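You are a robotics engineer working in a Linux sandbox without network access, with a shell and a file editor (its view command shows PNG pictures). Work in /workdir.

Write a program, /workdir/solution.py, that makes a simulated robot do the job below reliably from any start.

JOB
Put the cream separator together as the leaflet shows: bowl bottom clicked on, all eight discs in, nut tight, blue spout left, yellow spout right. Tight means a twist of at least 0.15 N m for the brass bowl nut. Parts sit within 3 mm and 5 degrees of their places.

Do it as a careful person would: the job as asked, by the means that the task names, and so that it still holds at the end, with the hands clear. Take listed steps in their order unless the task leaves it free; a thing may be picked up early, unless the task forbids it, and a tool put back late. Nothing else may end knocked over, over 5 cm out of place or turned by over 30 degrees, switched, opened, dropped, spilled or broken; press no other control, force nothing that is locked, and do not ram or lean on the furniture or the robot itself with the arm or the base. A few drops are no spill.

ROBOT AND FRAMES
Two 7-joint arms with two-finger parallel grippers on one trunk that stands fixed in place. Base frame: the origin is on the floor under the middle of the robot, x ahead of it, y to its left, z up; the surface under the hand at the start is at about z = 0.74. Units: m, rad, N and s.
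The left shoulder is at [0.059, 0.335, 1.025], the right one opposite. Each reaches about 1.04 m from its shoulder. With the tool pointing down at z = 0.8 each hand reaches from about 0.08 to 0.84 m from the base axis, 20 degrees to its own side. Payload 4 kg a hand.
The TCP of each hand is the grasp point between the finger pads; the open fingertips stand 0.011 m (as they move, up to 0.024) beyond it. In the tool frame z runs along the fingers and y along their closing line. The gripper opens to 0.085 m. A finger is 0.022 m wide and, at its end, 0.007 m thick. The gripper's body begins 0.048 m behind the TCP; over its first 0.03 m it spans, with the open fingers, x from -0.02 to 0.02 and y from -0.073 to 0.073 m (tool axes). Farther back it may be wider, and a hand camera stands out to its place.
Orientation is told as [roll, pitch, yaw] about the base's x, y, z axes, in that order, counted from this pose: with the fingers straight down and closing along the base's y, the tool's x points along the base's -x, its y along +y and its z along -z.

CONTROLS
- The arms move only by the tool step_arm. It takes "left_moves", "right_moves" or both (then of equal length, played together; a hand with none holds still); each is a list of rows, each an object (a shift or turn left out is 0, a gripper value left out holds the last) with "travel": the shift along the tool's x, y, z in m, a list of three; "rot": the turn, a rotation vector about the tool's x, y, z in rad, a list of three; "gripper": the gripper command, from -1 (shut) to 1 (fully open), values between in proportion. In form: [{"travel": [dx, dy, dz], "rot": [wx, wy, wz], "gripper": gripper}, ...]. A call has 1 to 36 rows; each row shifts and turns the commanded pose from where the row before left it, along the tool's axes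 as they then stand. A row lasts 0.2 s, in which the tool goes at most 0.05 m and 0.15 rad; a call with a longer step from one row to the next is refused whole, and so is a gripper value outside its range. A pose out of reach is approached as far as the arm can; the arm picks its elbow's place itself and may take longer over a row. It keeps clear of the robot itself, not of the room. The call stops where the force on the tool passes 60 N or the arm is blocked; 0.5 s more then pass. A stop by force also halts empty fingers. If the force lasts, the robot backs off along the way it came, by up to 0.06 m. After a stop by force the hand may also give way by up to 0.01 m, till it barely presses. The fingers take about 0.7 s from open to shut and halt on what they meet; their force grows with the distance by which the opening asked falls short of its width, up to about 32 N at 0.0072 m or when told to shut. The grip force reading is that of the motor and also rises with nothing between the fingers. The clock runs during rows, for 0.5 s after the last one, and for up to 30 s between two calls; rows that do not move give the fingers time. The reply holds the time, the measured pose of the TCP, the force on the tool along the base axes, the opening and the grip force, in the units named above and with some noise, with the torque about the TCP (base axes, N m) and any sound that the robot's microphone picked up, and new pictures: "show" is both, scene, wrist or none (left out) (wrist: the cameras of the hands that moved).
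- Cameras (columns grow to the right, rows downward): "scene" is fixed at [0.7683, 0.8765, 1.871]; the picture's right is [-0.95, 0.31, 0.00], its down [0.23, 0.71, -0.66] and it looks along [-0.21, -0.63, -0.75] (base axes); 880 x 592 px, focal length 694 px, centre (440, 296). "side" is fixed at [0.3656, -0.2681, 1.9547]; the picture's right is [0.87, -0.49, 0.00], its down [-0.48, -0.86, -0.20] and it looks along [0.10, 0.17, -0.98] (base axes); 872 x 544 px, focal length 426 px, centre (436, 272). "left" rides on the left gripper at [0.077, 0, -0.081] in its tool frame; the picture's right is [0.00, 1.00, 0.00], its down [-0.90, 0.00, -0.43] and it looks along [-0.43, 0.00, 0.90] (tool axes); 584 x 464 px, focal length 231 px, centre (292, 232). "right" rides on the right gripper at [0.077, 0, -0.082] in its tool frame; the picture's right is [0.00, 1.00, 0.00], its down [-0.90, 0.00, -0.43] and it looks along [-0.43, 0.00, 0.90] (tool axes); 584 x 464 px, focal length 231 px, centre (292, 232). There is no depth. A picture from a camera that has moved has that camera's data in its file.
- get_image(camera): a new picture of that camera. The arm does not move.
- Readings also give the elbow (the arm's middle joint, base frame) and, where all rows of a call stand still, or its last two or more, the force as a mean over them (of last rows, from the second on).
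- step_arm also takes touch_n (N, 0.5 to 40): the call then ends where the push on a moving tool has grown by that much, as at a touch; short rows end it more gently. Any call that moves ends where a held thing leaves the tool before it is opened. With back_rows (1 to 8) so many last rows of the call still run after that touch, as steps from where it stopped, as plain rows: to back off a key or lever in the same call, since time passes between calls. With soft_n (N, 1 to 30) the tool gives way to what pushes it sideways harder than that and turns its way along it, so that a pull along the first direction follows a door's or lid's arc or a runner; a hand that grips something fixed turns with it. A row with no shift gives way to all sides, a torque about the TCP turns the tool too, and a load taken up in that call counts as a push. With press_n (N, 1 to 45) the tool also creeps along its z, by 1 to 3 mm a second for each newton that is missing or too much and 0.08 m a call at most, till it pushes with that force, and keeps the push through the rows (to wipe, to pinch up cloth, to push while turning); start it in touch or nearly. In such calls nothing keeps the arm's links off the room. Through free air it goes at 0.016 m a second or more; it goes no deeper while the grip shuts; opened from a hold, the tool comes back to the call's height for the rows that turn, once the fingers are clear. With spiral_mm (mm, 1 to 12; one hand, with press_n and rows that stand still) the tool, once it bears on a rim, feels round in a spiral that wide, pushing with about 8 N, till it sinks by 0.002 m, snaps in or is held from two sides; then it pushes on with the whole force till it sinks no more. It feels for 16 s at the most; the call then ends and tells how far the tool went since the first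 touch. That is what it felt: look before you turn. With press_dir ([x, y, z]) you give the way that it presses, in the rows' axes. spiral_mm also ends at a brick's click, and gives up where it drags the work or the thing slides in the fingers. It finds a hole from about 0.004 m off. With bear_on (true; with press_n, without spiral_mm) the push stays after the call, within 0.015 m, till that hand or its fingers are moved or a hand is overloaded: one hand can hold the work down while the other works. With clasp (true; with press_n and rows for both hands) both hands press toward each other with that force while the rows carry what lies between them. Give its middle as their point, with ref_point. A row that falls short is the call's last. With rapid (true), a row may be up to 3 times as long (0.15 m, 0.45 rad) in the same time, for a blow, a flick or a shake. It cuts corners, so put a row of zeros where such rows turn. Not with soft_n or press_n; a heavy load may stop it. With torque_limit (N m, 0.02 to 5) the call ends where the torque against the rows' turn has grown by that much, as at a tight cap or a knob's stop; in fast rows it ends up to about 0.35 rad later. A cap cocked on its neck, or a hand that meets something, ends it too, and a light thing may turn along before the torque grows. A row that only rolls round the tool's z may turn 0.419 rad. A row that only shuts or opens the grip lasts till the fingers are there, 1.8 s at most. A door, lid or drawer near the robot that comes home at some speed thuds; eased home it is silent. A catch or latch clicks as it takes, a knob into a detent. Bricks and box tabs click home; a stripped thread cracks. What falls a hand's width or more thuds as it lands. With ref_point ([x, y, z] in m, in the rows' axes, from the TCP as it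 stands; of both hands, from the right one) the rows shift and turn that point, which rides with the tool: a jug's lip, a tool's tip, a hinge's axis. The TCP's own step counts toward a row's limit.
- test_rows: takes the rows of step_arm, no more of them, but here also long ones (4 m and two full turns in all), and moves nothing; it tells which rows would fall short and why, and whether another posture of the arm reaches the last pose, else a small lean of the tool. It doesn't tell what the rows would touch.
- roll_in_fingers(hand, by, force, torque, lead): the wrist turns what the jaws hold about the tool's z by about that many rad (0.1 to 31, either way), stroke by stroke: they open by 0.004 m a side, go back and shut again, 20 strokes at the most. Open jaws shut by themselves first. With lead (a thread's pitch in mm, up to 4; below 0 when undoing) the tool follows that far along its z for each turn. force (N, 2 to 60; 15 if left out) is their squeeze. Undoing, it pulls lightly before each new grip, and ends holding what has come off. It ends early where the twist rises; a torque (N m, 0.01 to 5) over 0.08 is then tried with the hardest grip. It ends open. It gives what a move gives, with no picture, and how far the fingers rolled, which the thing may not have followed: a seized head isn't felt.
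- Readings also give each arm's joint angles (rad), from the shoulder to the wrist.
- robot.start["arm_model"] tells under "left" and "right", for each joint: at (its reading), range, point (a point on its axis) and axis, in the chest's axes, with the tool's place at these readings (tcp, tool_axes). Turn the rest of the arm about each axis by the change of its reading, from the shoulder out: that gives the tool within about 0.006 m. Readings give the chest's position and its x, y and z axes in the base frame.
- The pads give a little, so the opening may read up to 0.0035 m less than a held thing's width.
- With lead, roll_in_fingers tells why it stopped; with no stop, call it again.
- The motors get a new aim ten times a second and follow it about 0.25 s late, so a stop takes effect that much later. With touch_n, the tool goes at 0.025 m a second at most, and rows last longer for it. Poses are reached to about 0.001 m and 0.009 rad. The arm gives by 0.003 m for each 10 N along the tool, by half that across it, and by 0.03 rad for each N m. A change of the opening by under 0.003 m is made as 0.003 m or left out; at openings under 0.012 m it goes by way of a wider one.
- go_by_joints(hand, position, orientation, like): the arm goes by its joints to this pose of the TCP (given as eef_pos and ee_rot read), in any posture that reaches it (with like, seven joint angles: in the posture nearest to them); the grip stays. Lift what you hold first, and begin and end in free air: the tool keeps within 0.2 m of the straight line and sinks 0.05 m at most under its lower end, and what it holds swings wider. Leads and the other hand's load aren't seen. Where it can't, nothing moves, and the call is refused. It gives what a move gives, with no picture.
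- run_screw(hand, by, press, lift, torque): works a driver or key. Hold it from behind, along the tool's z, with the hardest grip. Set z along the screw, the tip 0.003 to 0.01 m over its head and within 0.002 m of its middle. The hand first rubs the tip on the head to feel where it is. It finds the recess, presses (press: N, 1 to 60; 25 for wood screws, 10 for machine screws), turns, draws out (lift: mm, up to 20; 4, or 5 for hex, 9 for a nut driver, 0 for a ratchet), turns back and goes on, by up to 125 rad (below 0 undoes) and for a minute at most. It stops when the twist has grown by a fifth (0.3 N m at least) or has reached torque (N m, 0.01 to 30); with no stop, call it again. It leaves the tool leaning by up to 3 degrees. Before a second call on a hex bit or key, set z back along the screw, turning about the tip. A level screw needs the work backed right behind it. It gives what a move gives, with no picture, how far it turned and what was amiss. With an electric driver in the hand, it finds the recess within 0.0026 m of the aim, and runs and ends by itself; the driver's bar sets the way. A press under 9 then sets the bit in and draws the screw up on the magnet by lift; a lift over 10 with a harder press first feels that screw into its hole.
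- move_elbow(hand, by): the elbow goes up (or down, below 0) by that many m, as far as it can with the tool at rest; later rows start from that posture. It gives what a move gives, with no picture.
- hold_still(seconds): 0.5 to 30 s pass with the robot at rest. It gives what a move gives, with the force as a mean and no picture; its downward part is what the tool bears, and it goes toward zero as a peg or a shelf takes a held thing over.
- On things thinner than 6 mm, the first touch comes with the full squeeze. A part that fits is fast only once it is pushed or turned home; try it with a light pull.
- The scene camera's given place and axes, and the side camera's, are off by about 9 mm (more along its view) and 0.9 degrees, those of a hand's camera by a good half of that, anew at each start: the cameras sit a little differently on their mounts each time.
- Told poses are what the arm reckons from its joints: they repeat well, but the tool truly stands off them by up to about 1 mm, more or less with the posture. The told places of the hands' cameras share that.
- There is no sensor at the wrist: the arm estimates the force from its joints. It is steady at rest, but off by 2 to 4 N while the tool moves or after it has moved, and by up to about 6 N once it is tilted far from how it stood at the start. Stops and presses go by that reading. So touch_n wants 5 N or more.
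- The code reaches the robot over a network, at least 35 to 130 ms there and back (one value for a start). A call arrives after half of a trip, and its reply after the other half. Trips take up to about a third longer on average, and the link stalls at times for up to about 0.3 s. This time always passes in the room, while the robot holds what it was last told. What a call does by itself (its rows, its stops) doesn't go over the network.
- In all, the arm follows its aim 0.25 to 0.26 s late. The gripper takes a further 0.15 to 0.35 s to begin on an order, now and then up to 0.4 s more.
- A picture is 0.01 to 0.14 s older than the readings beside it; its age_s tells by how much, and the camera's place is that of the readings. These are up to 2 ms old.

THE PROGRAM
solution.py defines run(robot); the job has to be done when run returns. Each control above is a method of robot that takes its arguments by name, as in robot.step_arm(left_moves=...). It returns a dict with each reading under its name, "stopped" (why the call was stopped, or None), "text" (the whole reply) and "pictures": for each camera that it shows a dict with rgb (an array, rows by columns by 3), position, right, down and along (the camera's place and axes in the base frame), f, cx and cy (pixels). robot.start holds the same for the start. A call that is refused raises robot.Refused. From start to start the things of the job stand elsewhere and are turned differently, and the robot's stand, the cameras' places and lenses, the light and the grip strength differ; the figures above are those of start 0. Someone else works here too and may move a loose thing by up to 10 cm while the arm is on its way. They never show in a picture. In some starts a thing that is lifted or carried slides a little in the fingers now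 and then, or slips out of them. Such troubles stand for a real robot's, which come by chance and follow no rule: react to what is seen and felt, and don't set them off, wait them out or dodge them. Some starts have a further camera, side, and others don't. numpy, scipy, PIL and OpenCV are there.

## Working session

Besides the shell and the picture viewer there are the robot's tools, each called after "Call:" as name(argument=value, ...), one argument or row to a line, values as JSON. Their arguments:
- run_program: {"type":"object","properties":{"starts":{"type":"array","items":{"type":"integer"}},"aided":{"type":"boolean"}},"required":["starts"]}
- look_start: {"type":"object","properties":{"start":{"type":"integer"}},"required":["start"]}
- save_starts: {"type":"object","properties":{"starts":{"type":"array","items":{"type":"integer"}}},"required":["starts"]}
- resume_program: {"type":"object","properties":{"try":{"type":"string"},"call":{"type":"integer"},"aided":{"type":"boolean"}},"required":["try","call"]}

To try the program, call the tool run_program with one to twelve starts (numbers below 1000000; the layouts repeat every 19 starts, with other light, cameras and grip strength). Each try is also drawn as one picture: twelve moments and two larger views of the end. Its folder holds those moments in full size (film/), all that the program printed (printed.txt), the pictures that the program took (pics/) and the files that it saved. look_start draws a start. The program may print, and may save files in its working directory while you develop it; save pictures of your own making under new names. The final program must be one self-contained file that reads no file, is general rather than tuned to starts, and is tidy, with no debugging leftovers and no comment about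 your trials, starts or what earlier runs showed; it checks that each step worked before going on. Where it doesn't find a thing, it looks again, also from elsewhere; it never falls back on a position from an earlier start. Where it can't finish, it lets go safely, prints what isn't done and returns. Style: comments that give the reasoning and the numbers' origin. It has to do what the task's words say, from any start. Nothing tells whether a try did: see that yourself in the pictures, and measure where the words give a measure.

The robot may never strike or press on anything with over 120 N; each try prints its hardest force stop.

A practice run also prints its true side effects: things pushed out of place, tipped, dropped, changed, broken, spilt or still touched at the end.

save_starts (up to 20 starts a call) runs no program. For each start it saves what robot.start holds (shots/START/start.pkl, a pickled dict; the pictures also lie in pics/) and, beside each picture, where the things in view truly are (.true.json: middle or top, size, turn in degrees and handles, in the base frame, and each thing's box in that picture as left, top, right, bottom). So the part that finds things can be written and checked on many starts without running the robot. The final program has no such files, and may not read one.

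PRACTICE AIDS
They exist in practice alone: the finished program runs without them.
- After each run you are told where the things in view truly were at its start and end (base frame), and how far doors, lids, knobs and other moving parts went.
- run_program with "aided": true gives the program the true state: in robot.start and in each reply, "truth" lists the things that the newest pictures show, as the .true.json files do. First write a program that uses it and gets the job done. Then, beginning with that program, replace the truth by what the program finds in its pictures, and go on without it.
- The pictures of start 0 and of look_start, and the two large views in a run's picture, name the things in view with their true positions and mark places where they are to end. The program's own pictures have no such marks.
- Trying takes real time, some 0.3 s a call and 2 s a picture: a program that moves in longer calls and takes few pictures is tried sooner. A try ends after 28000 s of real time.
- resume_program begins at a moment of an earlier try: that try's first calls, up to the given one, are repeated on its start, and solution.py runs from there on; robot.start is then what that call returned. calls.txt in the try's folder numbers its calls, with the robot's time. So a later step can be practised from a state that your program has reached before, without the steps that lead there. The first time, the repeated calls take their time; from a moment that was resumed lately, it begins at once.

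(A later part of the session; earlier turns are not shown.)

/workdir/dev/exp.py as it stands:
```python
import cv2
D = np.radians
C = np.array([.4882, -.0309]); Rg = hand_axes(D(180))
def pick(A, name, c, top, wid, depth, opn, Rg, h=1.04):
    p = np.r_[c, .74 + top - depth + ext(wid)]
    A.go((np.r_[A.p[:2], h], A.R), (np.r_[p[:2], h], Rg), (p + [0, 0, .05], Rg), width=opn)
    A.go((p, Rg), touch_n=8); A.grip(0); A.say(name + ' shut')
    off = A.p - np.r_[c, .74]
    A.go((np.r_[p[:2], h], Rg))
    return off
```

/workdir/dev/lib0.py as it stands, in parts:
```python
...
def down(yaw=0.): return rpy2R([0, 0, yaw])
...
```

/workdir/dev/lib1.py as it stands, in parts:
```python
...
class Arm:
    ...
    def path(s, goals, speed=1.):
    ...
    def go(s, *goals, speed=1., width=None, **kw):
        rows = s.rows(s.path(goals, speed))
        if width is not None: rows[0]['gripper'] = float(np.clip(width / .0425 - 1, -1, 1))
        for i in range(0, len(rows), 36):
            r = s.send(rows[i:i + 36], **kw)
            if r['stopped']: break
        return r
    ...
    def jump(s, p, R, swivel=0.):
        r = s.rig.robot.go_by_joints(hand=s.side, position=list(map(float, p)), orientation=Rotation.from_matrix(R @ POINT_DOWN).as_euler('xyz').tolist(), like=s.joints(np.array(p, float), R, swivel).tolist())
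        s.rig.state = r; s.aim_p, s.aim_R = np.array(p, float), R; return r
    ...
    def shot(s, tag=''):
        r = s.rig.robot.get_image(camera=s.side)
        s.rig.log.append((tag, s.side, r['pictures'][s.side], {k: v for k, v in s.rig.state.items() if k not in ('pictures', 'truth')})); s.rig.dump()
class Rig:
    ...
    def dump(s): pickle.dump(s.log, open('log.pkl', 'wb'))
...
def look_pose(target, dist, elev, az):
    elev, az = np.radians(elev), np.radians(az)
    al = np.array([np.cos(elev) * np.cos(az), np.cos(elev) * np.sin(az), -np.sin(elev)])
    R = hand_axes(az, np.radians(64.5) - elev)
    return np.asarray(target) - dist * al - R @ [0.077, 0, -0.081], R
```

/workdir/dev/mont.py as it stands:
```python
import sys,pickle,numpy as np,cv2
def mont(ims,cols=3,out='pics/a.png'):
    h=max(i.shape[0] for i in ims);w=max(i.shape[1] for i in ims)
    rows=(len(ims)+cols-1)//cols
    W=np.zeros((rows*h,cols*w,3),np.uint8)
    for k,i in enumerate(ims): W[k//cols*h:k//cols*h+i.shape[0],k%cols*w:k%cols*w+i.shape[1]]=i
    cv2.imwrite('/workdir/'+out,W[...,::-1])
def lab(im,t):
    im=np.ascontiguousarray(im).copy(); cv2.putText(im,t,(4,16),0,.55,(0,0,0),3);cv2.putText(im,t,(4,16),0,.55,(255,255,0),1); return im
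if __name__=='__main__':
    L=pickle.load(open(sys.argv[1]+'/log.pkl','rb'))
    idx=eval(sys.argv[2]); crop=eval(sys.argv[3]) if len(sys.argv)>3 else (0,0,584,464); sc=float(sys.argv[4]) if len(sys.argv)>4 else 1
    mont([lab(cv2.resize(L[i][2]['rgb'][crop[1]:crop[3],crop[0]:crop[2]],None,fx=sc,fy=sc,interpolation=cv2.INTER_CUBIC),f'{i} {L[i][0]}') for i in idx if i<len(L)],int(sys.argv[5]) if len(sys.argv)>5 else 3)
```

View /workdir/pics/a.png

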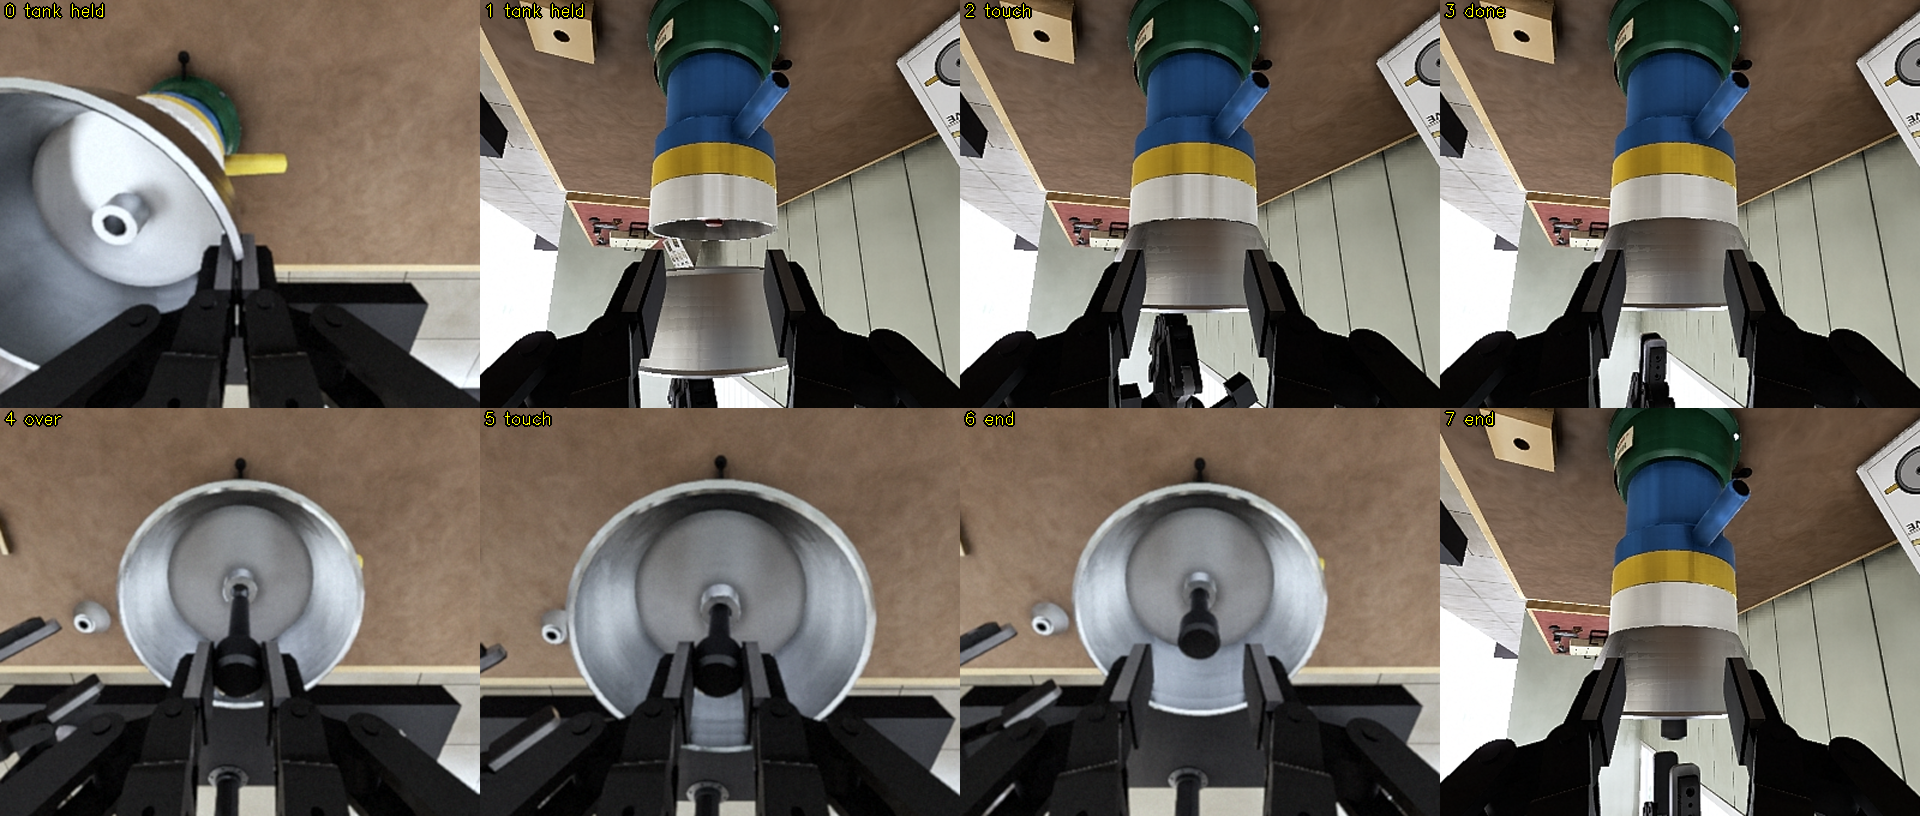

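```bash
cd /workdir
mkdir -p src; cat > src/1_geometry.py <<'E'
"""Put the cream separator together in the order of its leaflet.

The hand cameras find each part by laying the outlines of its measured shape over the pictures.
A small planner picks the hand and the grip, by way of a stop on the table where no one grip
serves both ends. Every part is looked at before it is gripped, in the fingers, and in its seat.

Lengths are in m unless a table says mm. A pose is a 4 x 4 matrix; a part's frame has its origin
in the middle of its foot and z along its axis.
"""
from dataclasses import dataclass, field
from itertools import product

import cv2
import numpy as np
from scipy.ndimage import maximum_filter
from scipy.spatial import Delaunay
from scipy.spatial.transform import Rotation

TABLE = 0.74  # height of the table's top, from the job's description
MM = 0.001
DEG = np.pi / 180
UP = np.array([0.0, 0.0, 1.0])


class Trouble(Exception):
    """A step did not go as expected; the text says what was seen or felt."""


# ---------------------------------------------------------------------------------------------
# Poses
# ---------------------------------------------------------------------------------------------

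def norm(v):
    return np.linalg.norm(v, axis=-1)


def unit(v):
    return v / np.maximum(norm(v)[..., None], 1e-12)


def wrap(angle):
    return (angle + np.pi) % (2 * np.pi) - np.pi


def frame(axes=np.eye(3), origin=(0, 0, 0)):
    pose = np.zeros(np.broadcast_shapes(np.shape(axes)[:-2], np.shape(origin)[:-1]) + (4, 4))
    pose[..., :3, :3], pose[..., :3, 3], pose[..., 3, 3] = axes, origin, 1
    return pose


def shift(x=0.0, y=0.0, z=0.0):
    return frame(origin=np.stack(np.broadcast_arrays(x, y, z), -1))


def turn(rotation_vector):
    shape = np.shape(rotation_vector)[:-1]
    axes = Rotation.from_rotvec(np.reshape(rotation_vector, (-1, 3))).as_matrix()
    return frame(axes.reshape(shape + (3, 3)))


def spin(angle):
    return turn(np.multiply.outer(angle, UP))


def pitch(angle):
    return turn(np.multiply.outer(angle, [0.0, 1.0, 0.0]))


def inverse(pose):
    return np.linalg.inv(pose)


def place(pose):
    return pose[..., :3, 3]


def axis(pose):
    return pose[..., :3, 2]


def moved(pose, points):
    """The points (n by 3) of a frame as seen from outside it, for one pose or an array of them."""
    return points @ np.swapaxes(pose[..., :3, :3], -1, -2) + pose[..., None, :3, 3]


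def rotation_vector(pose):
    return Rotation.from_matrix(pose[:3, :3]).as_rotvec()


def swing(a, b):
    """The rotation vector of the shortest turn from direction a to direction b."""
    normal = np.cross(a, b)
    return unit(normal) * np.arctan2(norm(normal), a @ b)


def tilt(pose):
    return np.arccos(np.clip(pose[..., 2, 2], -1, 1))


def heading(pose):
    return np.arctan2(pose[1, 0], pose[0, 0])


def nudged(pose, step):
    """The pose shifted by step[:3] and turned about its own origin by step[3:], in outer axes."""
    return frame(turn(step[3:])[:3, :3] @ pose[:3, :3], place(pose) + step[:3])


def lattice(*ranges):
    """All combinations of the values, one to a row."""
    return np.stack(np.meshgrid(*ranges, indexing="ij"), -1).reshape(-1, len(ranges))


def spread(reach, step):
    """Values a step apart from -reach to reach, 0 among them."""
    count = int(round(reach / step))
    return np.arange(-count, count + 1) * step


E
cat > src/2_shapes.py <<'E'
# ---------------------------------------------------------------------------------------------
# Shapes
# ---------------------------------------------------------------------------------------------

class Turned:
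    """A solid of revolution, given by the corners (radius, height; mm) of its section."""

    CELL, BORDER = 0.5 * MM, 80 * MM  # of the table of distances

    def __init__(self, corners, pose=np.eye(4)):
        self.pose = pose
        self.corners = np.array(corners) * MM
        self.sides = np.roll(self.corners, -1, 0) - self.corners
        self.extent = self.corners.max(0)
        size = np.round((self.extent + [self.BORDER, 2 * self.BORDER]) / self.CELL).astype(int)
        outside = np.ones(size[::-1], np.uint8)
        outline = np.round((self.corners + [0, self.BORDER]) / self.CELL).astype(np.int32)
        cv2.fillPoly(outside, [outline], 0)
        self.distances = cv2.distanceTransform(outside, cv2.DIST_L2, 5) * self.CELL

    def distance(self, points):
        """How far the points are from the solid: 0 inside, and counted only up to BORDER."""
        rows = (points[..., 2] + self.BORDER) / self.CELL + 0.5
        columns = np.hypot(points[..., 0], points[..., 1]) / self.CELL + 0.5
        return self.distances[np.clip(rows, 0, self.distances.shape[0] - 1).astype(int),
                              np.clip(columns, 0, self.distances.shape[1] - 1).astype(int)]

    def skin(self, gap):
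        """Points all over the surface, about a gap apart."""
        rings = [self.ring(*(corner + share * side), gap)[0]
                 for corner, side in zip(self.corners, self.sides) if corner[0] or side[0]
                 for share in np.arange(0, 1, 1 / np.ceil(norm(side) / gap))]
        return np.concatenate(rings)

    @staticmethod
    def ring(radius, height, gap):
        angles = np.linspace(0, 2 * np.pi, int(2 * np.pi * radius / gap) + 3, endpoint=False)
        cos, sin, zero = np.cos(angles), np.sin(angles), np.zeros_like(angles)
        return np.c_[radius * cos, radius * sin, zero + height], np.c_[-sin, cos, zero]

    def lines(self, eye, gap):
        """Points and directions of the lines that an eye may see: the rims and the outlines."""
        found = [self.ring(radius, height, gap) for radius, height in self.corners if radius]
        for (radius, height), (dr, dz) in zip(self.corners, self.sides):
            if abs(dz) < 4 * MM or not (radius or dr):
                continue
            # The outline of a cone runs where its normal is square to the line of sight.
            cosine = (radius + dr / dz * (eye[2] - height)) / max(np.hypot(*eye[:2]), 1e-6)
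            if abs(cosine) >= 1:
                continue
            count = int(np.hypot(dr, dz) / gap) + 1
            shares = (np.arange(count)[:, None] + 0.5) / count
            for angle in np.arctan2(eye[1], eye[0]) + np.arccos(cosine) * np.array([-1, 1]):
                outward = np.array([np.cos(angle), np.sin(angle), 0])
                along = dr * outward + dz * UP
                found.append((radius * outward + height * UP + shares * along,
                              np.tile(unit(along), (count, 1))))
        return [np.concatenate(each) for each in zip(*found)]

    def hides(self, points, eye):
        """Whether the solid lies between each point and the eye: a ray cuts each cone twice."""
        rays = unit(eye - points)
        (r0, z0), (dr, dz) = self.corners.T, self.sides.T
        start, ray = points[:, None], rays[:, None]
        offset, slope = dz * r0 + dr * (start[..., 2] - z0), dr * ray[..., 2]
        a = dz ** 2 * (ray[..., :2] ** 2).sum(-1) - slope ** 2
        b = dz ** 2 * (ray[..., :2] * start[..., :2]).sum(-1) - slope * offset
        c = dz ** 2 * (start[..., :2] ** 2).sum(-1) - offset ** 2
        root = np.sqrt(np.maximum(b * b - a * c, 0))
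        hidden = np.zeros(len(points), bool)
        for far in (-b + root, -b - root):
            far = far / np.where(a == 0, 1e-30, a)
            cut = start + far[..., None] * ray
            r, z = np.hypot(cut[..., 0], cut[..., 1]) - r0, cut[..., 2] - z0
            share = (r * dr + z * dz) / (dr ** 2 + dz ** 2)
            on_side = (abs(share - 0.5) < 0.5) & (np.hypot(r - share * dr, z - share * dz) < 1e-5)
            hidden |= (on_side & (far > 0.3 * MM) & (far < norm(eye - points)[:, None])).any(1)
        return hidden


class Block:
    """A box of a size (mm) round the origin of its pose."""

    def __init__(self, size, pose):
        self.pose = pose
        self.half = np.array(size) * MM / 2

    def distance(self, points):
        return norm(np.maximum(abs(points) - self.half, 0))

    def skin(self, gap):
        shares = lattice(*[np.linspace(-1, 1, int(2 * half / gap) + 2) for half in self.half])
        return shares[abs(shares).max(1) == 1] * self.half

    def lines(self, eye, gap):
        shares = lattice(*[np.linspace(-1, 1, int(2 * half / gap) + 2) for half in self.half])
        shares = shares[(abs(shares) == 1).sum(1) == 2]
        return shares * self.half, 1.0 * (abs(shares) < 1)

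    def hides(self, points, eye):
        rays = eye - points + 1e-12
        ends = (np.array([-1, 1])[:, None, None] * (self.half - 0.1 * MM) - points) / rays
        return np.maximum(ends.min(0).max(1), 0) < np.minimum(ends.max(0).min(1), 1)


E
cat > dev/col.py <<'E'
import pickle,numpy as np,cv2
for s in range(19,29):
    L=pickle.load(open(f'runs/008_start{s}/log.pkl','rb'))
    out=[]
    for i in (1,2,3,4,7,11,12,13,16):
        im=L[i][2]['rgb'][:268].reshape(-1,3).astype(float)+4
        a=np.log(im[:,0]/im[:,1]);b=np.log(im[:,2]/im[:,1]);l=np.log(im[:,1])
        m=(a>.15)&(a<.55)&(b<-.05)&(b>-.45)&(l>3.8)&(l<5.1)
        out.append('%.2f,%.2f,%3d'%(np.median(a[m]),np.median(b[m]),np.exp(np.median(l[m]))))
    print(s,' | '.join(out), round(L[1][2]['f'],1), round(L[11][2]['f'],1))
E
python3 dev/col.py
```

```text
19 0.16,-0.12, 85 | 0.17,-0.14, 70 | 0.17,-0.14, 71 | 0.17,-0.13, 72 | 0.16,-0.13, 77 | 0.19,-0.16, 97 | 0.19,-0.15, 88 | 0.19,-0.14, 97 | 0.18,-0.13, 97 231.4 231.4
20 0.25,-0.26, 92 | 0.26,-0.28, 81 | 0.26,-0.27, 79 | 0.25,-0.26, 78 | 0.25,-0.26, 88 | 0.27,-0.23, 68 | 0.27,-0.22, 72 | 0.26,-0.21, 74 | 0.26,-0.21, 72 231.4 231.4
21 0.22,-0.17,101 | 0.23,-0.20, 83 | 0.23,-0.19, 85 | 0.23,-0.18, 88 | 0.22,-0.18, 87 | 0.23,-0.21, 98 | 0.22,-0.21, 95 | 0.22,-0.19,105 | 0.22,-0.20, 98 231.4 231.4
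22 0.20,-0.22,103 | 0.21,-0.24, 93 | 0.21,-0.24, 85 | 0.21,-0.24, 82 | 0.21,-0.23, 82 | 0.24,-0.22,104 | 0.23,-0.23,100 | 0.23,-0.23,104 | 0.22,-0.22, 95 231.4 231.4
23 0.22,-0.15,100 | 0.23,-0.17, 82 | 0.24,-0.18, 74 | 0.23,-0.17, 83 | 0.23,-0.16, 85 | 0.21,-0.19, 79 | 0.21,-0.19, 79 | 0.20,-0.16, 83 | 0.19,-0.16, 82 231.4 231.4
24 0.25,-0.16,119 | 0.27,-0.19,110 | 0.26,-0.18, 95 | 0.26,-0.17,105 | 0.26,-0.17,100 | 0.24,-0.20, 88 | 0.23,-0.19, 95 | 0.22,-0.18, 95 | 0.23,-0.19, 93 231.4 231.4
25 0.22,-0.23,108 | 0.23,-0.25,104 | 0.23,-0.25,100 | 0.23,-0.24, 98 | 0.23,-0.24, 93 | 0.25,-0.28, 62 | 0.24,-0.28, 63 | 0.22,-0.26, 65 | 0.23,-0.26, 61 231.4 231.4
26 0.19,-0.20,104 | 0.19,-0.22,104 | 0.19,-0.22, 90 | 0.19,-0.21, 97 | 0.19,-0.21, 88 | 0.19,-0.20, 95 | 0.18,-0.21, 97 | 0.17,-0.19, 93 | 0.17,-0.19, 95 231.4 231.4
27 0.19,-0.21,110 | 0.19,-0.24, 93 | 0.19,-0.23, 88 | 0.19,-0.22, 88 | 0.19,-0.22,100 | 0.24,-0.26, 76 | 0.24,-0.25, 85 | 0.23,-0.23, 90 | 0.23,-0.23, 85 231.4 231.4
28 0.25,-0.21,106 | 0.26,-0.23, 94 | 0.26,-0.23, 98 | 0.26,-0.22, 95 | 0.26,-0.22,103 | 0.24,-0.22, 88 | 0.23,-0.22, 78 | 0.23,-0.21, 85 | 0.23,-0.20, 83 231.4 231.4
```

```bash
cd /workdir; cat >> src/2_shapes.py <<'E'
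@dataclass(eq=False)
class Kind:
    """A sort of thing on the table."""

    name: str
    paint: str
    solids: list
    count: int = 1
    keyed: bool = False  # whether its turn about its own axis shows

    def __post_init__(self):
        self.skin = np.concatenate([moved(s.pose, s.skin(7 * MM)) for s in self.solids])
        self.height = self.skin[:, 2].max()
        self.middle = UP * self.height / 2
        self.bound = norm(self.skin - self.middle).max()


def pipe(start, end):
    """The pipe of a spout, between two points (radius, height; mm) on the part's x side."""
    run = np.subtract(end, start)
    pose = shift(start[0] * MM, 0, start[1] * MM) @ pitch(np.arctan2(*run))
    return Turned([(0, 0), (8, 0), (8, norm(run)), (0, norm(run))], pose)


# The sections were measured in close pictures of the parts, to about half a millimetre.
BASE = Kind("base", "green", [
    Turned([(0, 0), (70, 0), (70, 6), (62, 7), (58, 56), (54.5, 60), (45, 60), (45, 64), (43, 66.5),
            (4, 66.5), (4, 96), (0, 96)])])
BOTTOM = Kind("bowl bottom", "steel", [
    Turned([(4.5, 0), (40, 0), (40, 14), (38, 14), (38, 8), (25, 8), (12, 30), (8, 30), (8, 110),
            (4.5, 110)])])
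RING = Kind("rubber ring", "red", [Turned([(32, 0), (37, 0), (37, 5), (32, 5)])])
DISC = Kind("disc", "steel", [
    Turned([(29, 0), (31, 0), (16, 22.5), (13, 22.5), (13, 26), (8.5, 26), (8.5, 21), (15, 21)])],
    count=8)
TOP_DISC = Kind("top disc", "steel", [
    Turned([(29, 0), (31, 0), (16, 22.5), (13, 22.5), (13, 36), (8.5, 36), (8.5, 21), (15, 21)])])
HOOD = Kind("hood", "steel", [
    Turned([(35, 0), (37, 0), (37, 50), (17, 79), (17, 88), (8.5, 88), (8.5, 82), (15, 79), (35, 50)])])
NUT = Kind("nut", "brass", [Turned([(8.5, 0), (15, 0), (15, 10), (8.5, 10)])])
BLUE = Kind("blue spout", "blue", [
    Turned([(46.5, 0), (49, 0), (49, 68), (58, 68), (58, 92), (55.5, 92), (55.5, 71), (30, 71),
            (30, 89), (27, 89), (27, 68), (46.5, 68)]),
    pipe((57, 76), (112, 60))], keyed=True)
YELLOW = Kind("yellow spout", "yellow", [
    Turned([(52, 0), (55, 0), (55, 6), (58, 6), (58, 32), (55.5, 32), (55.5, 9), (23, 19), (21, 19),
            (21, 16), (52, 6)]),
    pipe((57, 16), (112, 10))], keyed=True)
CHAMBER = Kind("float chamber", "steel", [
    Turned([(52, 0), (55, 0), (55, 6), (58, 6), (58, 40), (55.5, 40), (55.5, 12), (28.5, 12),
            (28.5, 21.5), (26, 21.5), (26, 12), (3.5, 12), (3.5, 6), (52, 6)])])
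FLOAT = Kind("float", "red", [Turned([(0, 0), (25, 0), (25, 11), (8, 11), (8, 21), (0, 21)])])
TANK = Kind("tank", "steel", [
    Turned([(52, 0), (55, 0), (55, 6), (58, 6), (70, 63), (72, 63), (72, 66), (68, 66), (56, 9),
            (11, 9), (11, 27), (6.5, 27), (6.5, 9), (0, 9), (0, 6), (52, 6)])])
PLUG = Kind("plug", "black", [Turned([(0, 0), (6, 0), (6, 56), (11, 62), (11, 80), (0, 80)])])
STAND = Kind("wooden stand", "wood", [Block((60, 60, 26), shift(z=13 * MM))], keyed=True)
REST = Kind("wooden rest", "wood", [Block((8, 60, 10), shift(x * MM, 0, 5 * MM)) for x in (-20, 20)]
            + [Block((32, 8, 8), shift(z=4 * MM))], keyed=True)
LEAFLET = Kind("leaflet", "steel", [Block((297, 420, 2), pitch(-58 * DEG) @ shift(148.5 * MM))],
               keyed=True)


@dataclass(eq=False)
class Thing:
    """One thing, and where it is believed to be."""

    kind: Kind
    pose: np.ndarray
    fitted: bool = False  # whether it sits in its place on the separator

    @property
    def middle(self):
        return moved(self.pose, self.kind.middle[None])[0]

    def solids(self):
        return [(solid, self.pose @ solid.pose) for solid in self.kind.solids]

    def distance(self, points):
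        return np.min([solid.distance(moved(inverse(pose), points))
                       for solid, pose in self.solids()], 0)

    def hides(self, points, eye):
        hidden = np.zeros(len(points), bool)
        rays = unit(eye - points)
        near = norm(np.cross(self.middle - points, rays)) < self.kind.bound
        for solid, pose in self.solids() if near.any() else ():
            local = moved(inverse(pose), np.vstack([points[near], eye]))
            hidden[near] |= solid.hides(local[:-1], local[-1])
        return hidden

    def lines(self, eye, gap):
        """Points and directions along the thing's edges and outlines, hidden ones among them."""
        found = []
        for solid, pose in self.solids():
            points, directions = solid.lines(moved(inverse(pose), eye[None])[0], gap)
            found.append((moved(pose, points), directions @ pose[:3, :3].T))
        return [np.concatenate(each) for each in zip(*found)]


E
cat > src/3_vision.py <<'E'
# ---------------------------------------------------------------------------------------------
# Seeing
# ---------------------------------------------------------------------------------------------

def finger_reach(opening):
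    """How far the fingertips stand beyond the TCP. They swing on links 57 mm long."""
    return (24.3 - 57.15) * MM + np.sqrt((57.15 * MM) ** 2 - (opening / 2 - 5 * MM) ** 2)


def finger_pieces(opening):
    """The corners of the convex pieces of the gripper, in the tool's frame."""
    gap, tip = opening / 2 / MM, finger_reach(opening) / MM
    sections = [(11.5, [(gap, tip), (gap + 8, tip), (gap + 13, tip - 38), (gap, tip - 38)]),
                (14, [(gap + 7, tip - 22), (gap + 14, tip - 22), (gap + 34, tip - 46),
                      (gap + 32, tip - 56), (gap + 2, tip - 46)]),
                (20, [(gap + 1, tip - 42), (gap + 13, tip - 38), (20, -58), (5, -58)]),
                (14, [(gap + 36, tip - 46), (gap + 26, tip - 42), (30, -62), (45, -72)]),
                (25, [(0, -48), (25, -48), (38, -70), (0, -70)])]
    return [np.array([(x, side * y, z) for x in (-half, half) for y, z in section]) * MM
            for half, section in sections for side in (-1, 1)]


class View:
    """A picture of a hand's camera, made ready for finding things."""

    def __init__(self, picture, hand):
        self.hand, self.tool = hand, hand.pose
        axes = np.c_[picture["right"], picture["down"], picture["along"]]
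        self.told = frame(Rotation.from_matrix(axes).as_matrix(), picture["position"])
        self.focal = picture["f"]
        self.centre = np.array([picture["cx"], picture["cy"]]) - 0.5  # counted in pixels' middles
        self.size = np.array(picture["rgb"].shape[1::-1])

        # In logarithms an edge is as strong in the shade as in the light; the 25 keeps the
        # grain of dark places down.
        self.image = cv2.GaussianBlur(np.log(picture["rgb"].astype(np.float32) + 25), (0, 0), 0.7)
        slopes = [cv2.Sobel(self.image, cv2.CV_32F, *way, scale=1 / 8) for way in ((1, 0), (0, 1))]
        gradient = slopes[0] + 1j * slopes[1]
        # The doubled angle of each edge, with a length near 1 where it is distinct.
        self.sharp = ((gradient ** 2).sum(2) / ((abs(gradient) ** 2).sum(2) + 0.035 ** 2)).astype(np.complex64)
        pair = cv2.GaussianBlur(self.sharp.view(np.float32).reshape(*self.sharp.shape, 2), (0, 0), 2)
        self.soft = pair.view(np.complex64)[..., 0]

        covered = np.zeros(self.sharp.shape, np.uint8)
        for piece in finger_pieces(hand.opening):
            pixels, _ = self.project(moved(self.tool, piece))
            cv2.fillConvexPoly(covered, cv2.convexHull(pixels.round().astype(np.int32)), 1)
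        self.free = cv2.dilate(covered, np.ones((7, 7))) == 0
        self.free[[0, 1, -2, -1]] = self.free[:, [0, 1, -2, -1]] = False

    @property
    def pose(self):
        return self.told @ self.hand.mount

    @property
    def eye(self):
        return place(self.pose)

    def project(self, points):
        local = (points - self.eye) @ self.pose[:3, :3]
        depth = np.maximum(local[..., 2], 5 * MM)
        return local[..., :2] / depth[..., None] * self.focal + self.centre, depth

    def read(self, image, pixels):
        index = np.clip(pixels + 0.5, 0, self.size - 1).astype(int)
        return image[index[..., 1], index[..., 0]]

    def lines(self, thing, others=(), gap=4):
        """The thing's visible lines, a point every so many pixels: (points, normals in the picture)."""
        eye = self.eye
        points, directions = thing.lines(eye, gap * norm(thing.middle - eye) / self.focal)
        keep = self.read(self.free, self.project(points)[0])
        for each in (thing, *others):
            keep[keep] = ~each.hides(points[keep], eye)
        points, directions = points[keep], directions[keep]
        along = unit(self.project(points + 0.1 * MM * directions)[0] - self.project(points)[0])
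        return points, along[:, ::-1] * [1, -1]

    def edges(self, points, normals, reach):
        """How far along each normal (pixels) the nearest distinct edge lies, and its weight."""
        steps = spread(reach + 1, 0.25)
        pixels = (self.project(points)[0][:, None] + steps[:, None] * normals[:, None]).astype(np.float32)
        samples = cv2.remap(self.image, pixels, None, cv2.INTER_CUBIC)
        slope, steps = norm(samples[:, 4:] - samples[:, :-4]), steps[3:-3]
        before, here, after = slope[:, :-2], slope[:, 1:-1], slope[:, 2:]
        merit = (here >= before) * (here > after) * here / (here + 0.08) * np.exp(-(steps / reach) ** 2)
        best = np.arange(len(points)), merit.argmax(1)
        bend = np.minimum(before[best] - 2 * here[best] + after[best], -1e-6)
        offset = steps[best[1]] + np.clip(0.125 * (before[best] - after[best]) / bend, -0.25, 0.25)
        return offset, (merit[best] > 0) * here[best] ** 2 / (here[best] ** 2 + 0.06 ** 2)


def adjust(things, views, freedom, others=(), reaches=(3, 2, 1.5, 1.5), hand=None):
    """Move the things till their lines lie on the edges in the views (Gauss-Newton).

    freedom says how far a thing may be off, along and about x, y and z. With a hand, the mount
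    of its camera is found too.
    """
    spreads = np.r_[np.tile(freedom, len(things)), [4 * MM] * 3, [0.6 * DEG] * 3] + 1e-9
    if hand is None:
        spreads[-6:] = 1e-9
    total = np.zeros(len(spreads))
    for reach in reaches:
        matrix, vector = np.diag(spreads ** -2), -total / spreads ** 2
        for (number, thing), view in product(enumerate(things), views):
            points, normals = view.lines(thing, [o for o in others if o is not thing])
            if len(points) < 8:
                continue
            offsets, weights = view.edges(points, normals, reach)
            weights = weights / (1 + (offsets / (0.35 * reach)) ** 2)
            pixels, depths = view.project(points)
            axes = view.pose[:3, :3]
            sway = (normals * (pixels - view.centre)).sum(1)
            slopes = np.c_[normals * view.focal, -sway] / depths[:, None] @ axes.T
            rows = np.c_[slopes, np.cross(points - place(thing.pose), slopes),
                         -slopes @ axes, -np.cross(points - view.eye, slopes) @ axes]
            index = np.r_[6 * number:6 * number + 6, -6:0]
            matrix[np.ix_(index, index)] += rows.T @ (rows * weights[:, None])
            vector[index] += rows.T @ (weights * offsets)
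        step = spreads * np.linalg.solve(matrix * np.outer(spreads, spreads), vector * spreads)
        total += step
        for thing, own in zip(things, step.reshape(-1, 6)):
            thing.pose = nudged(thing.pose, own)
        if hand is not None:
            hand.mount = hand.mount @ nudged(np.eye(4), step[-6:])


E
cat > dev/vt.py <<'E'
import sys,pickle,glob,time,numpy as np
sys.path.insert(0,'/workdir/dev')
from mont import mont,lab
for f in sorted(glob.glob('/workdir/src/[1-3]_*.py')): exec(compile(open(f).read(),f,'exec'))
np.set_printoptions(precision=4,suppress=True,linewidth=200)
class H:
    def __init__(s): s.mount=np.eye(4)
def views(run,hands=None):
    L=pickle.load(open(f'/workdir/runs/{run}/log.pkl','rb')); hands=hands or {'left':H(),'right':H()}; V=[]
    for tag,h,p,st in L:
        if h not in hands: V.append(None); continue
        a=hands[h]; a.pose=frame(Rotation.from_euler('xyz',st[h+'_ee_rot']).as_matrix()@np.diag([-1.,1,-1]),st[h+'_eef_pos']); a.opening=st[h+'_opening']
        v=View(p,a); v.rgb=p['rgb']; v.tag=tag; v.side=h; V.append(v)
    return V,hands
def cal6():
    D,O=pickle.load(open('/workdir/dev/cal6b.pkl','rb')); hs={}
    for h in D: hs[h]=H(); hs[h].mount=nudged(np.eye(4),D[h][:6])
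    return hs
def over(v,things,sc=2,crop=None,others=None,mask=False,gap=4):
    im=v.rgb.copy()
    if mask: im[~v.free]=(im[~v.free]*.6+[0,80,0]).astype(np.uint8)
    im=cv2.resize(im,None,fx=sc,fy=sc,interpolation=cv2.INTER_CUBIC)
    for t in things:
        P,n=v.lines(t,[o for o in (others or things) if o is not t],gap)
        for x,y in ((v.project(P)[0]+.5)*sc-.5).round().astype(int): im[max(y-(sc>2),0):y+1,max(x-(sc>2),0):x+1]=(255,0,255)
    if crop is not None: im=im[int(max(crop[1],0)*sc):int(crop[3]*sc),int(max(crop[0],0)*sc):int(crop[2]*sc)]
    return im
def zoom(v,t,size=420,others=None,k=1.05):
    u,d=v.project(t.middle); r=t.kind.bound*v.focal/d*k; sc=size/(2*r)
    return over(v,[t],sc,(u[0]-r,u[1]-r,u[0]+r,u[1]+r),others)[:size,:size]
E
cat > dev/t7.py <<'E'
from vt import *
V,hs=views('003_start6',cal6())
T={'base':Thing(BASE,shift(.4882,-.031,.74)),'float':Thing(FLOAT,shift(.674,-.0503,.74)),'chamber':Thing(CHAMBER,shift(.6137,-.2072,.74)),'tank':Thing(TANK,shift(.587,-.447,.74)),
'yellow':Thing(YELLOW,shift(.3813,-.5276,.74)@spin(76*DEG)),'blue':Thing(BLUE,shift(.3739,-.2185,.74)@spin(250*DEG)),'ring':Thing(RING,shift(.507,.478,.74)),'disc':Thing(DISC,shift(.4045,.3735,.74)),
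'hood':Thing(HOOD,shift(.4925,.2345,.74)),'bottom':Thing(BOTTOM,shift(.58,.1281,.74)),'nut':Thing(NUT,shift(.4771,.0888,.74)),'plug':Thing(PLUG,shift(.2716,.0198,.74))}
if __name__=='__main__':
    ims=[]
    for n,t in T.items():
        vs=[v for v in V if v.tag==n]; p=place(t.pose).copy(); adjust([t],vs,[.003,.003,0,0,0,.05*t.kind.keyed]); print(n,(place(t.pose)-p)*1000)
        ims+=[zoom(v,t) for v in vs[-2:]]
    mont(ims[:20],5)
E
python3 dev/t7.py
```

```text
Traceback (most recent call last):
  File "/workdir/dev/t7.py", line 2, in <module>
    V,hs=views('003_start6',cal6())
         ~~~~~^^^^^^^^^^^^^^^^^^^^^
  File "/workdir/dev/vt.py", line 12, in views
    a=hands[h]; a.pose=frame(Rotation.from_euler('xyz',st[h+'_ee_rot']).as_matrix()@np.diag([-1.,1,-1]),st[h+'_eef_pos']); a.opening=st[h+'_opening']
                                                       ~~^^^^^^^^^^^^^
KeyError: 'right_ee_rot'
```

View /workdir/pics/a.png

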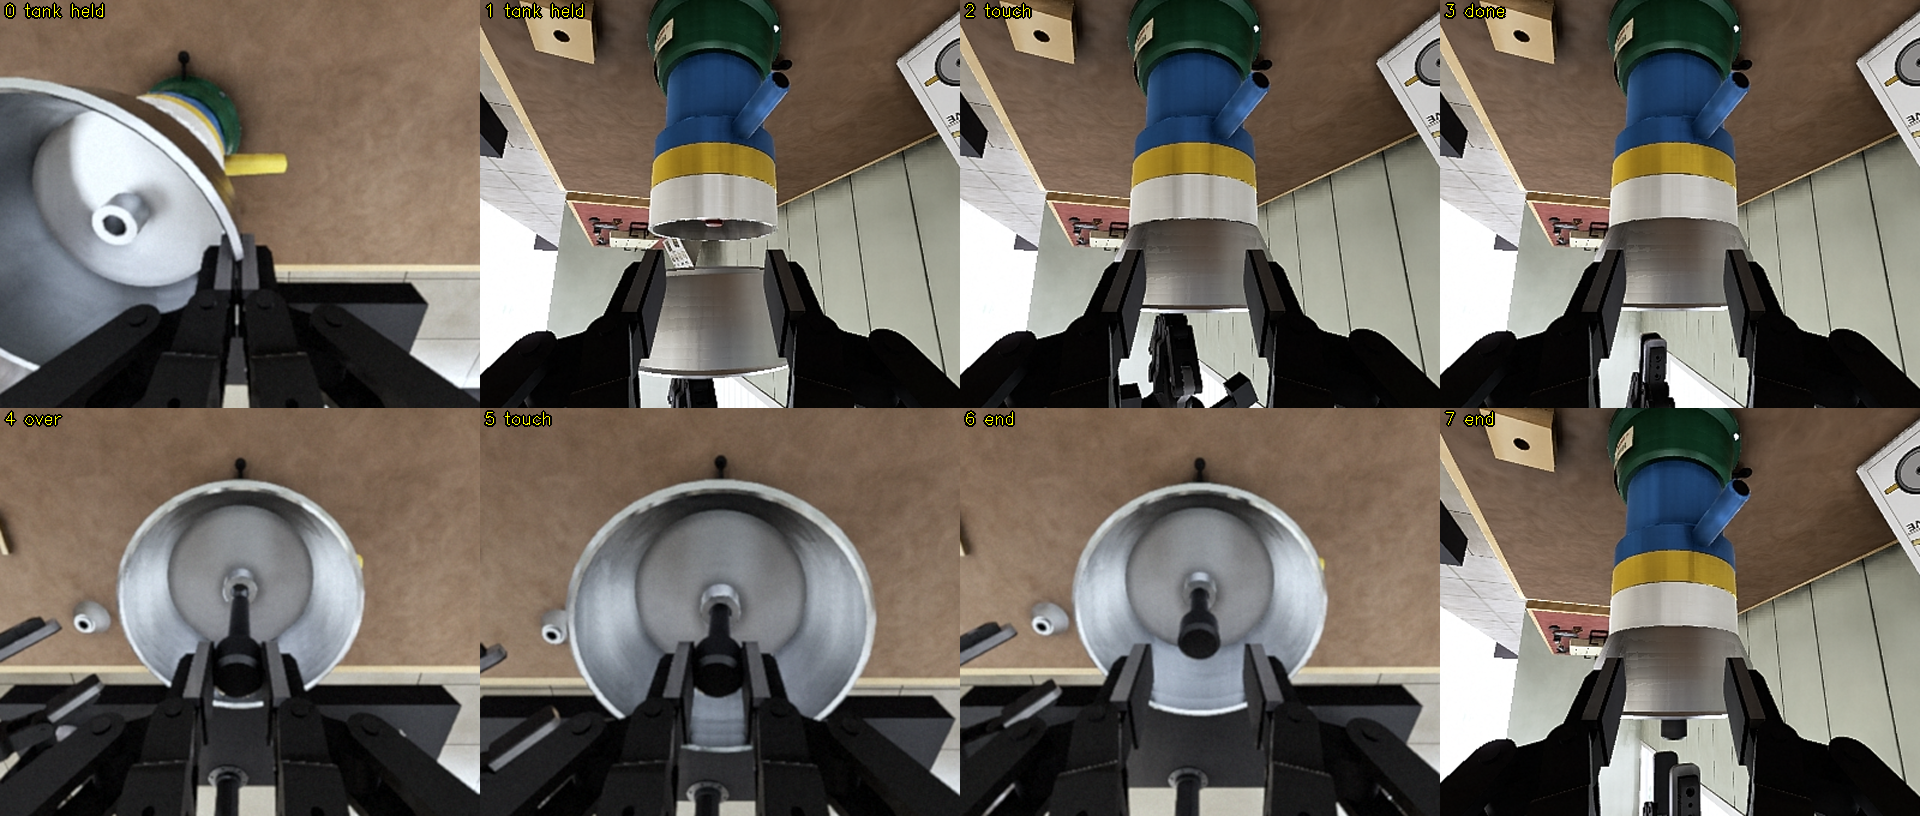

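```bash
cd /workdir; python3 - <<'E'
s=open('dev/vt.py').read()
s=s.replace("""a=hands[h]; a.pose=frame(Rotation.from_euler('xyz',st[h+'_ee_rot']).as_matrix()@np.diag([-1.,1,-1]),st[h+'_eef_pos']); a.opening=st[h+'_opening']""",
"""a=hands[h]; a.opening=st.get(h+'_opening',.085)
        a.pose=frame(Rotation.from_euler('xyz',st[h+'_ee_rot']).as_matrix()@np.diag([-1.,1,-1]),st[h+'_eef_pos']) if h+'_ee_rot' in st else frame(np.c_[p['right'],p['down'],p['along']],p['position'])@inverse(frame(np.array([[0,1,0],[-.9026,0,-.4305],[-.4305,0,.9026]]).T,[.077,0,-.081]))""")
open('dev/vt.py','w').write(s)
E
python3 dev/t7.py && cp pics/a.png pics/b.png
```

```text
base [-0.1097  0.1571 -0.    ]
float [-0.131  -0.7466 -0.    ]
chamber [-0.2348 -0.3587 -0.    ]
tank [-0.1988 -0.0846 -0.    ]
yellow [-0.045  -0.0737 -0.    ]
blue [ 0.0062 -0.0525 -0.    ]
ring [-0.0857 -0.4814 -0.    ]
disc [-0.9185 -0.2626 -0.    ]
hood [-0.1936 -0.5508 -0.    ]
bottom [-0.978  -0.0573 -0.    ]
nut [-0.479   0.1385 -0.    ]
plug [-0.6002  0.9658 -0.    ]
```

View /workdir/pics/b.png

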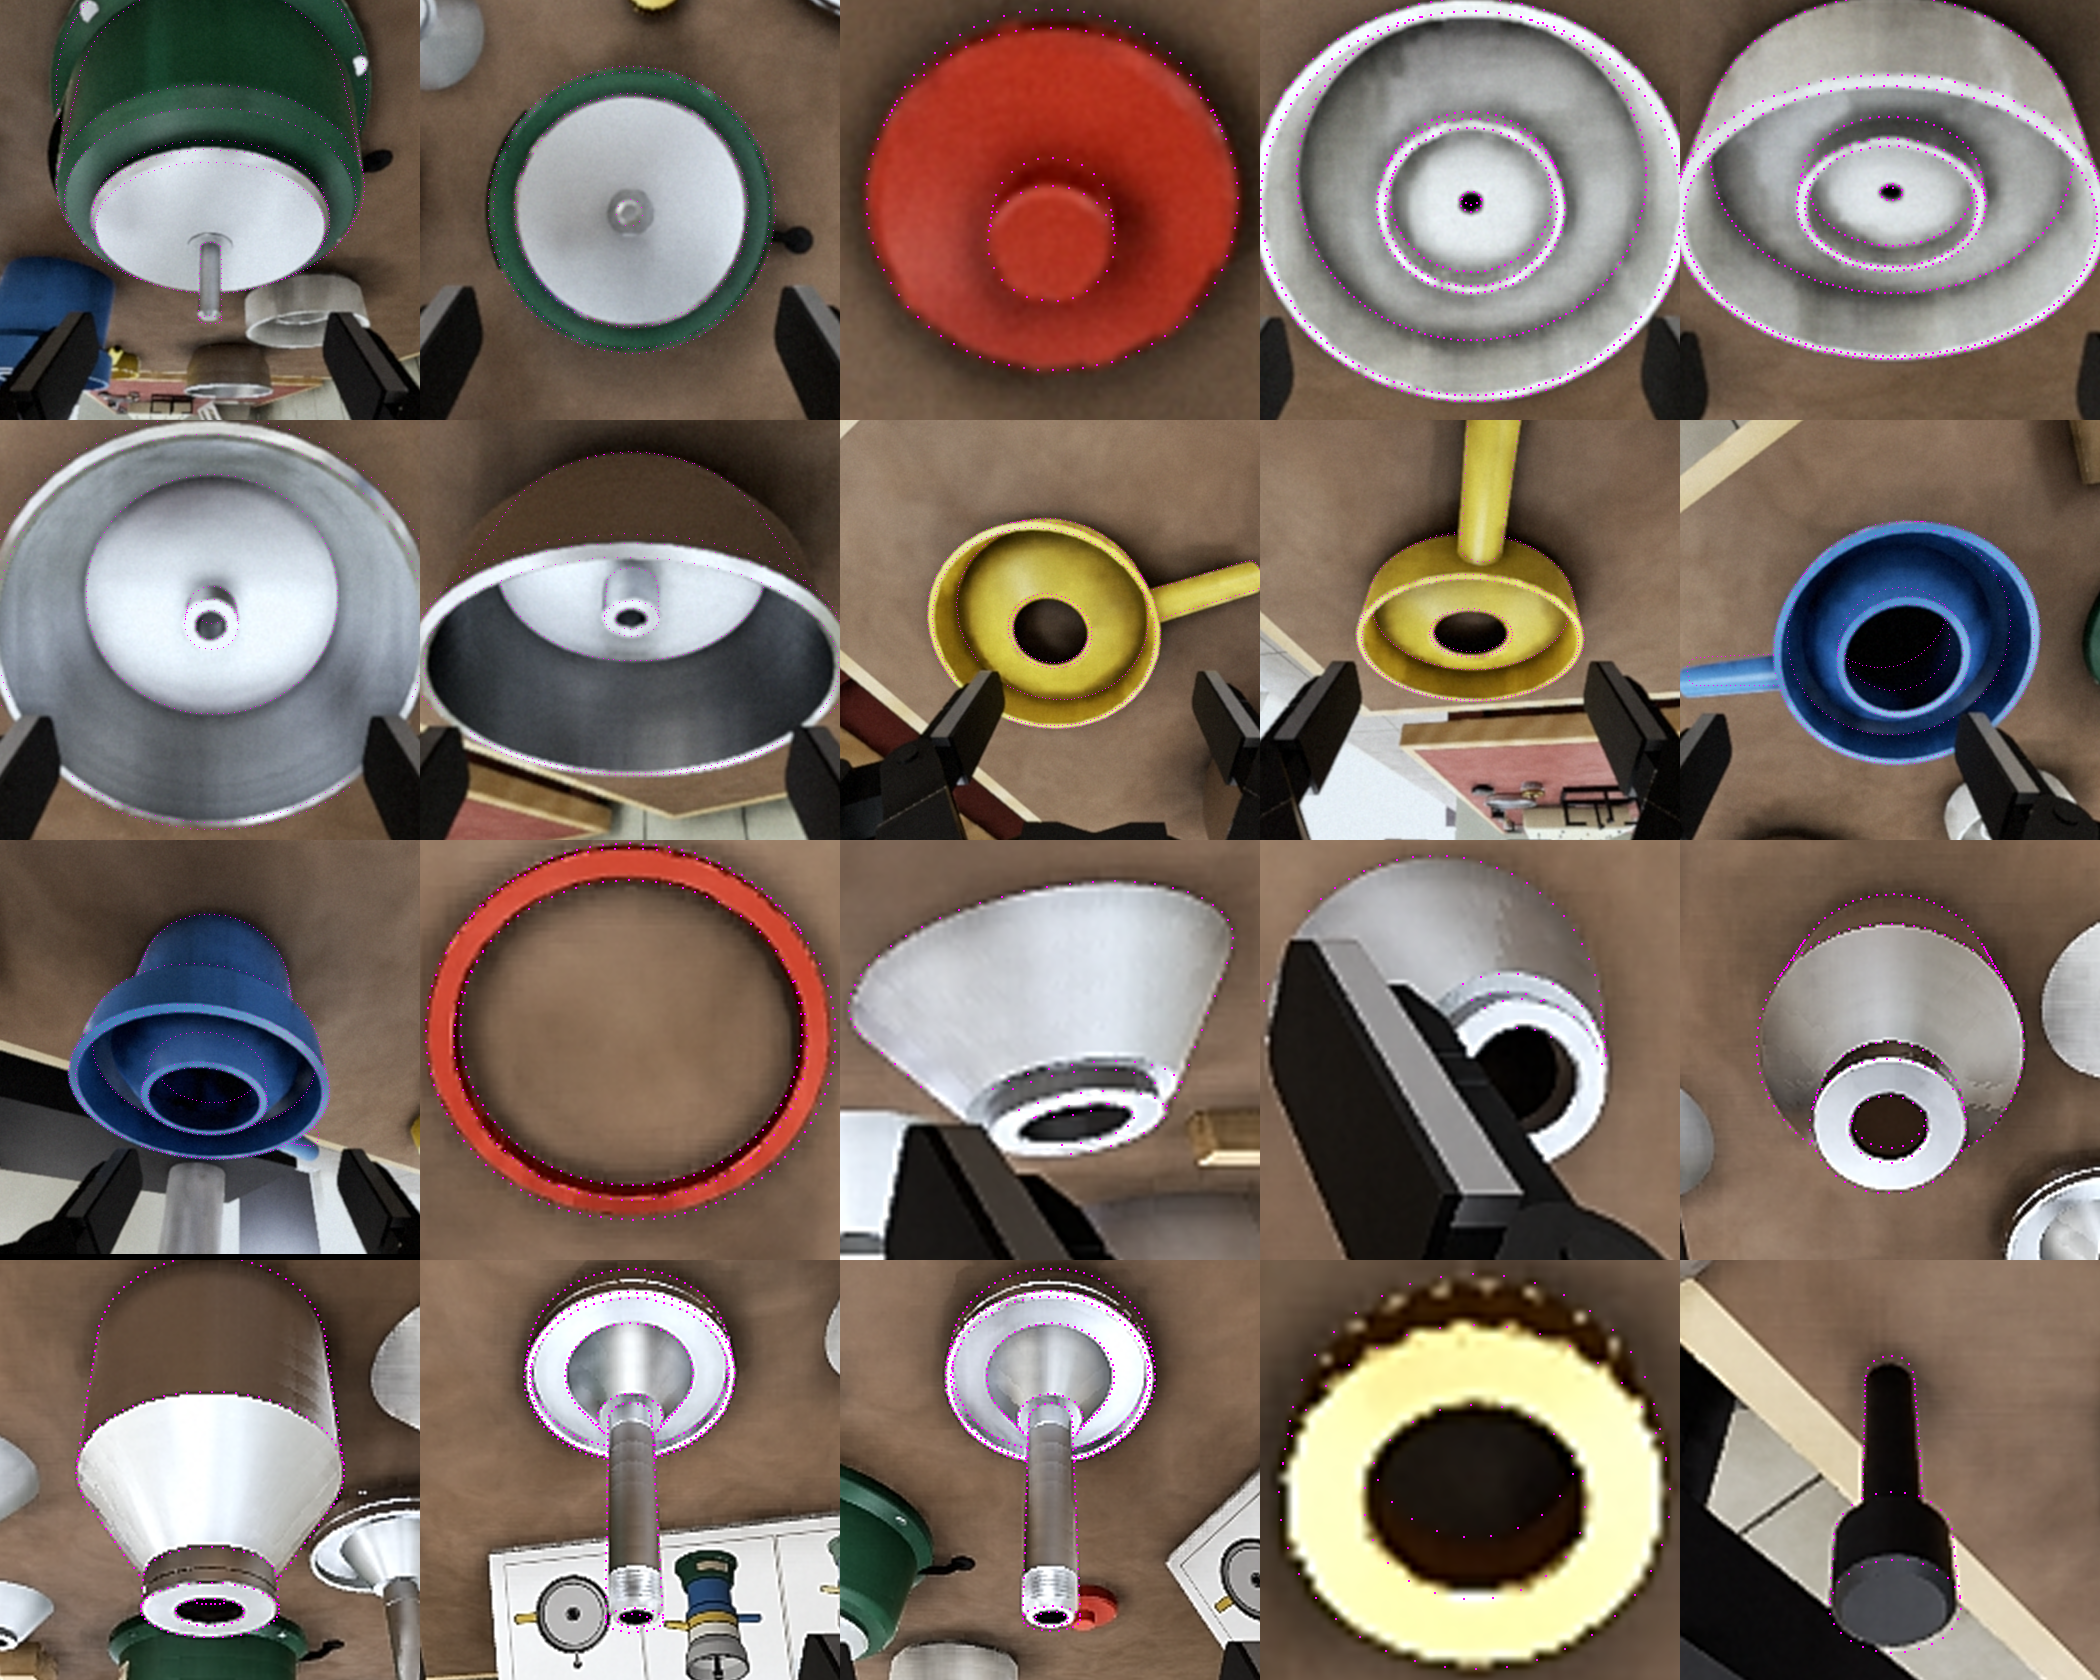

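```bash
cd /workdir; cat dev/lib1.py dev/exp.py > solution.py; cat >> solution.py <<'E'
def run(robot):
    g = Rig(robot); L, R = g.left, g.right
    g.dump=lambda:0
    R.jump([.33,-.5,1.1],Rg); L.jump([.33,.5,1.1],Rg)
    S=[(L,'disc',.4045,.3735,.026,(120,240)),(L,'ring',.507,.478,.005,(150,260)),(L,'rest',.493,.345,.01,(130,240)),(L,'top',.577,.2355,.036,(60,300)),(L,'hood',.4925,.2345,.088,(100,200)),(L,'bottom',.58,.1281,.11,(90,290)),(L,'nut',.4771,.0888,.01,(70,200)),(L,'plug',.2716,.0198,.08,(90,180)),
       (R,'stand',.338,-.05,.026,(130,260)),(R,'base',.4882,-.031,.07,(120,250)),(R,'float',.674,-.0503,.021,(70,300)),(R,'chamber',.6137,-.2072,.04,(90,270)),(R,'tank',.587,-.447,.066,(100,240)),(R,'yellow',.3813,-.5276,.032,(130,270)),(R,'blue',.3739,-.2185,.092,(120,250))]
    last=L
    for A,n,x,y,h,azs in S:
        if A is not last: last.go((np.r_[last.p[:2],1.08],last.R),([.33,.5,1.1],Rg)); last=A
        big=.03*(n in('base','chamber','tank','yellow','blue'))
        for az in azs:
            for el,d in ((85,.17),(62,.19),(45,.22)):
                p,Q=look_pose([x,y,.74+h*.7],d+big,el,az)
                if p[2]<.82: p=p+(.82-p[2])*UP
                if el==85: A.go((np.r_[A.p[:2],max(A.p[2],.95)],A.R),(np.r_[p[:2],max(p[2],.95)],Q))
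                A.go((p,Q)); A.shot(n)
    Rig.dump(g)
E
```

```text
(no output)
```

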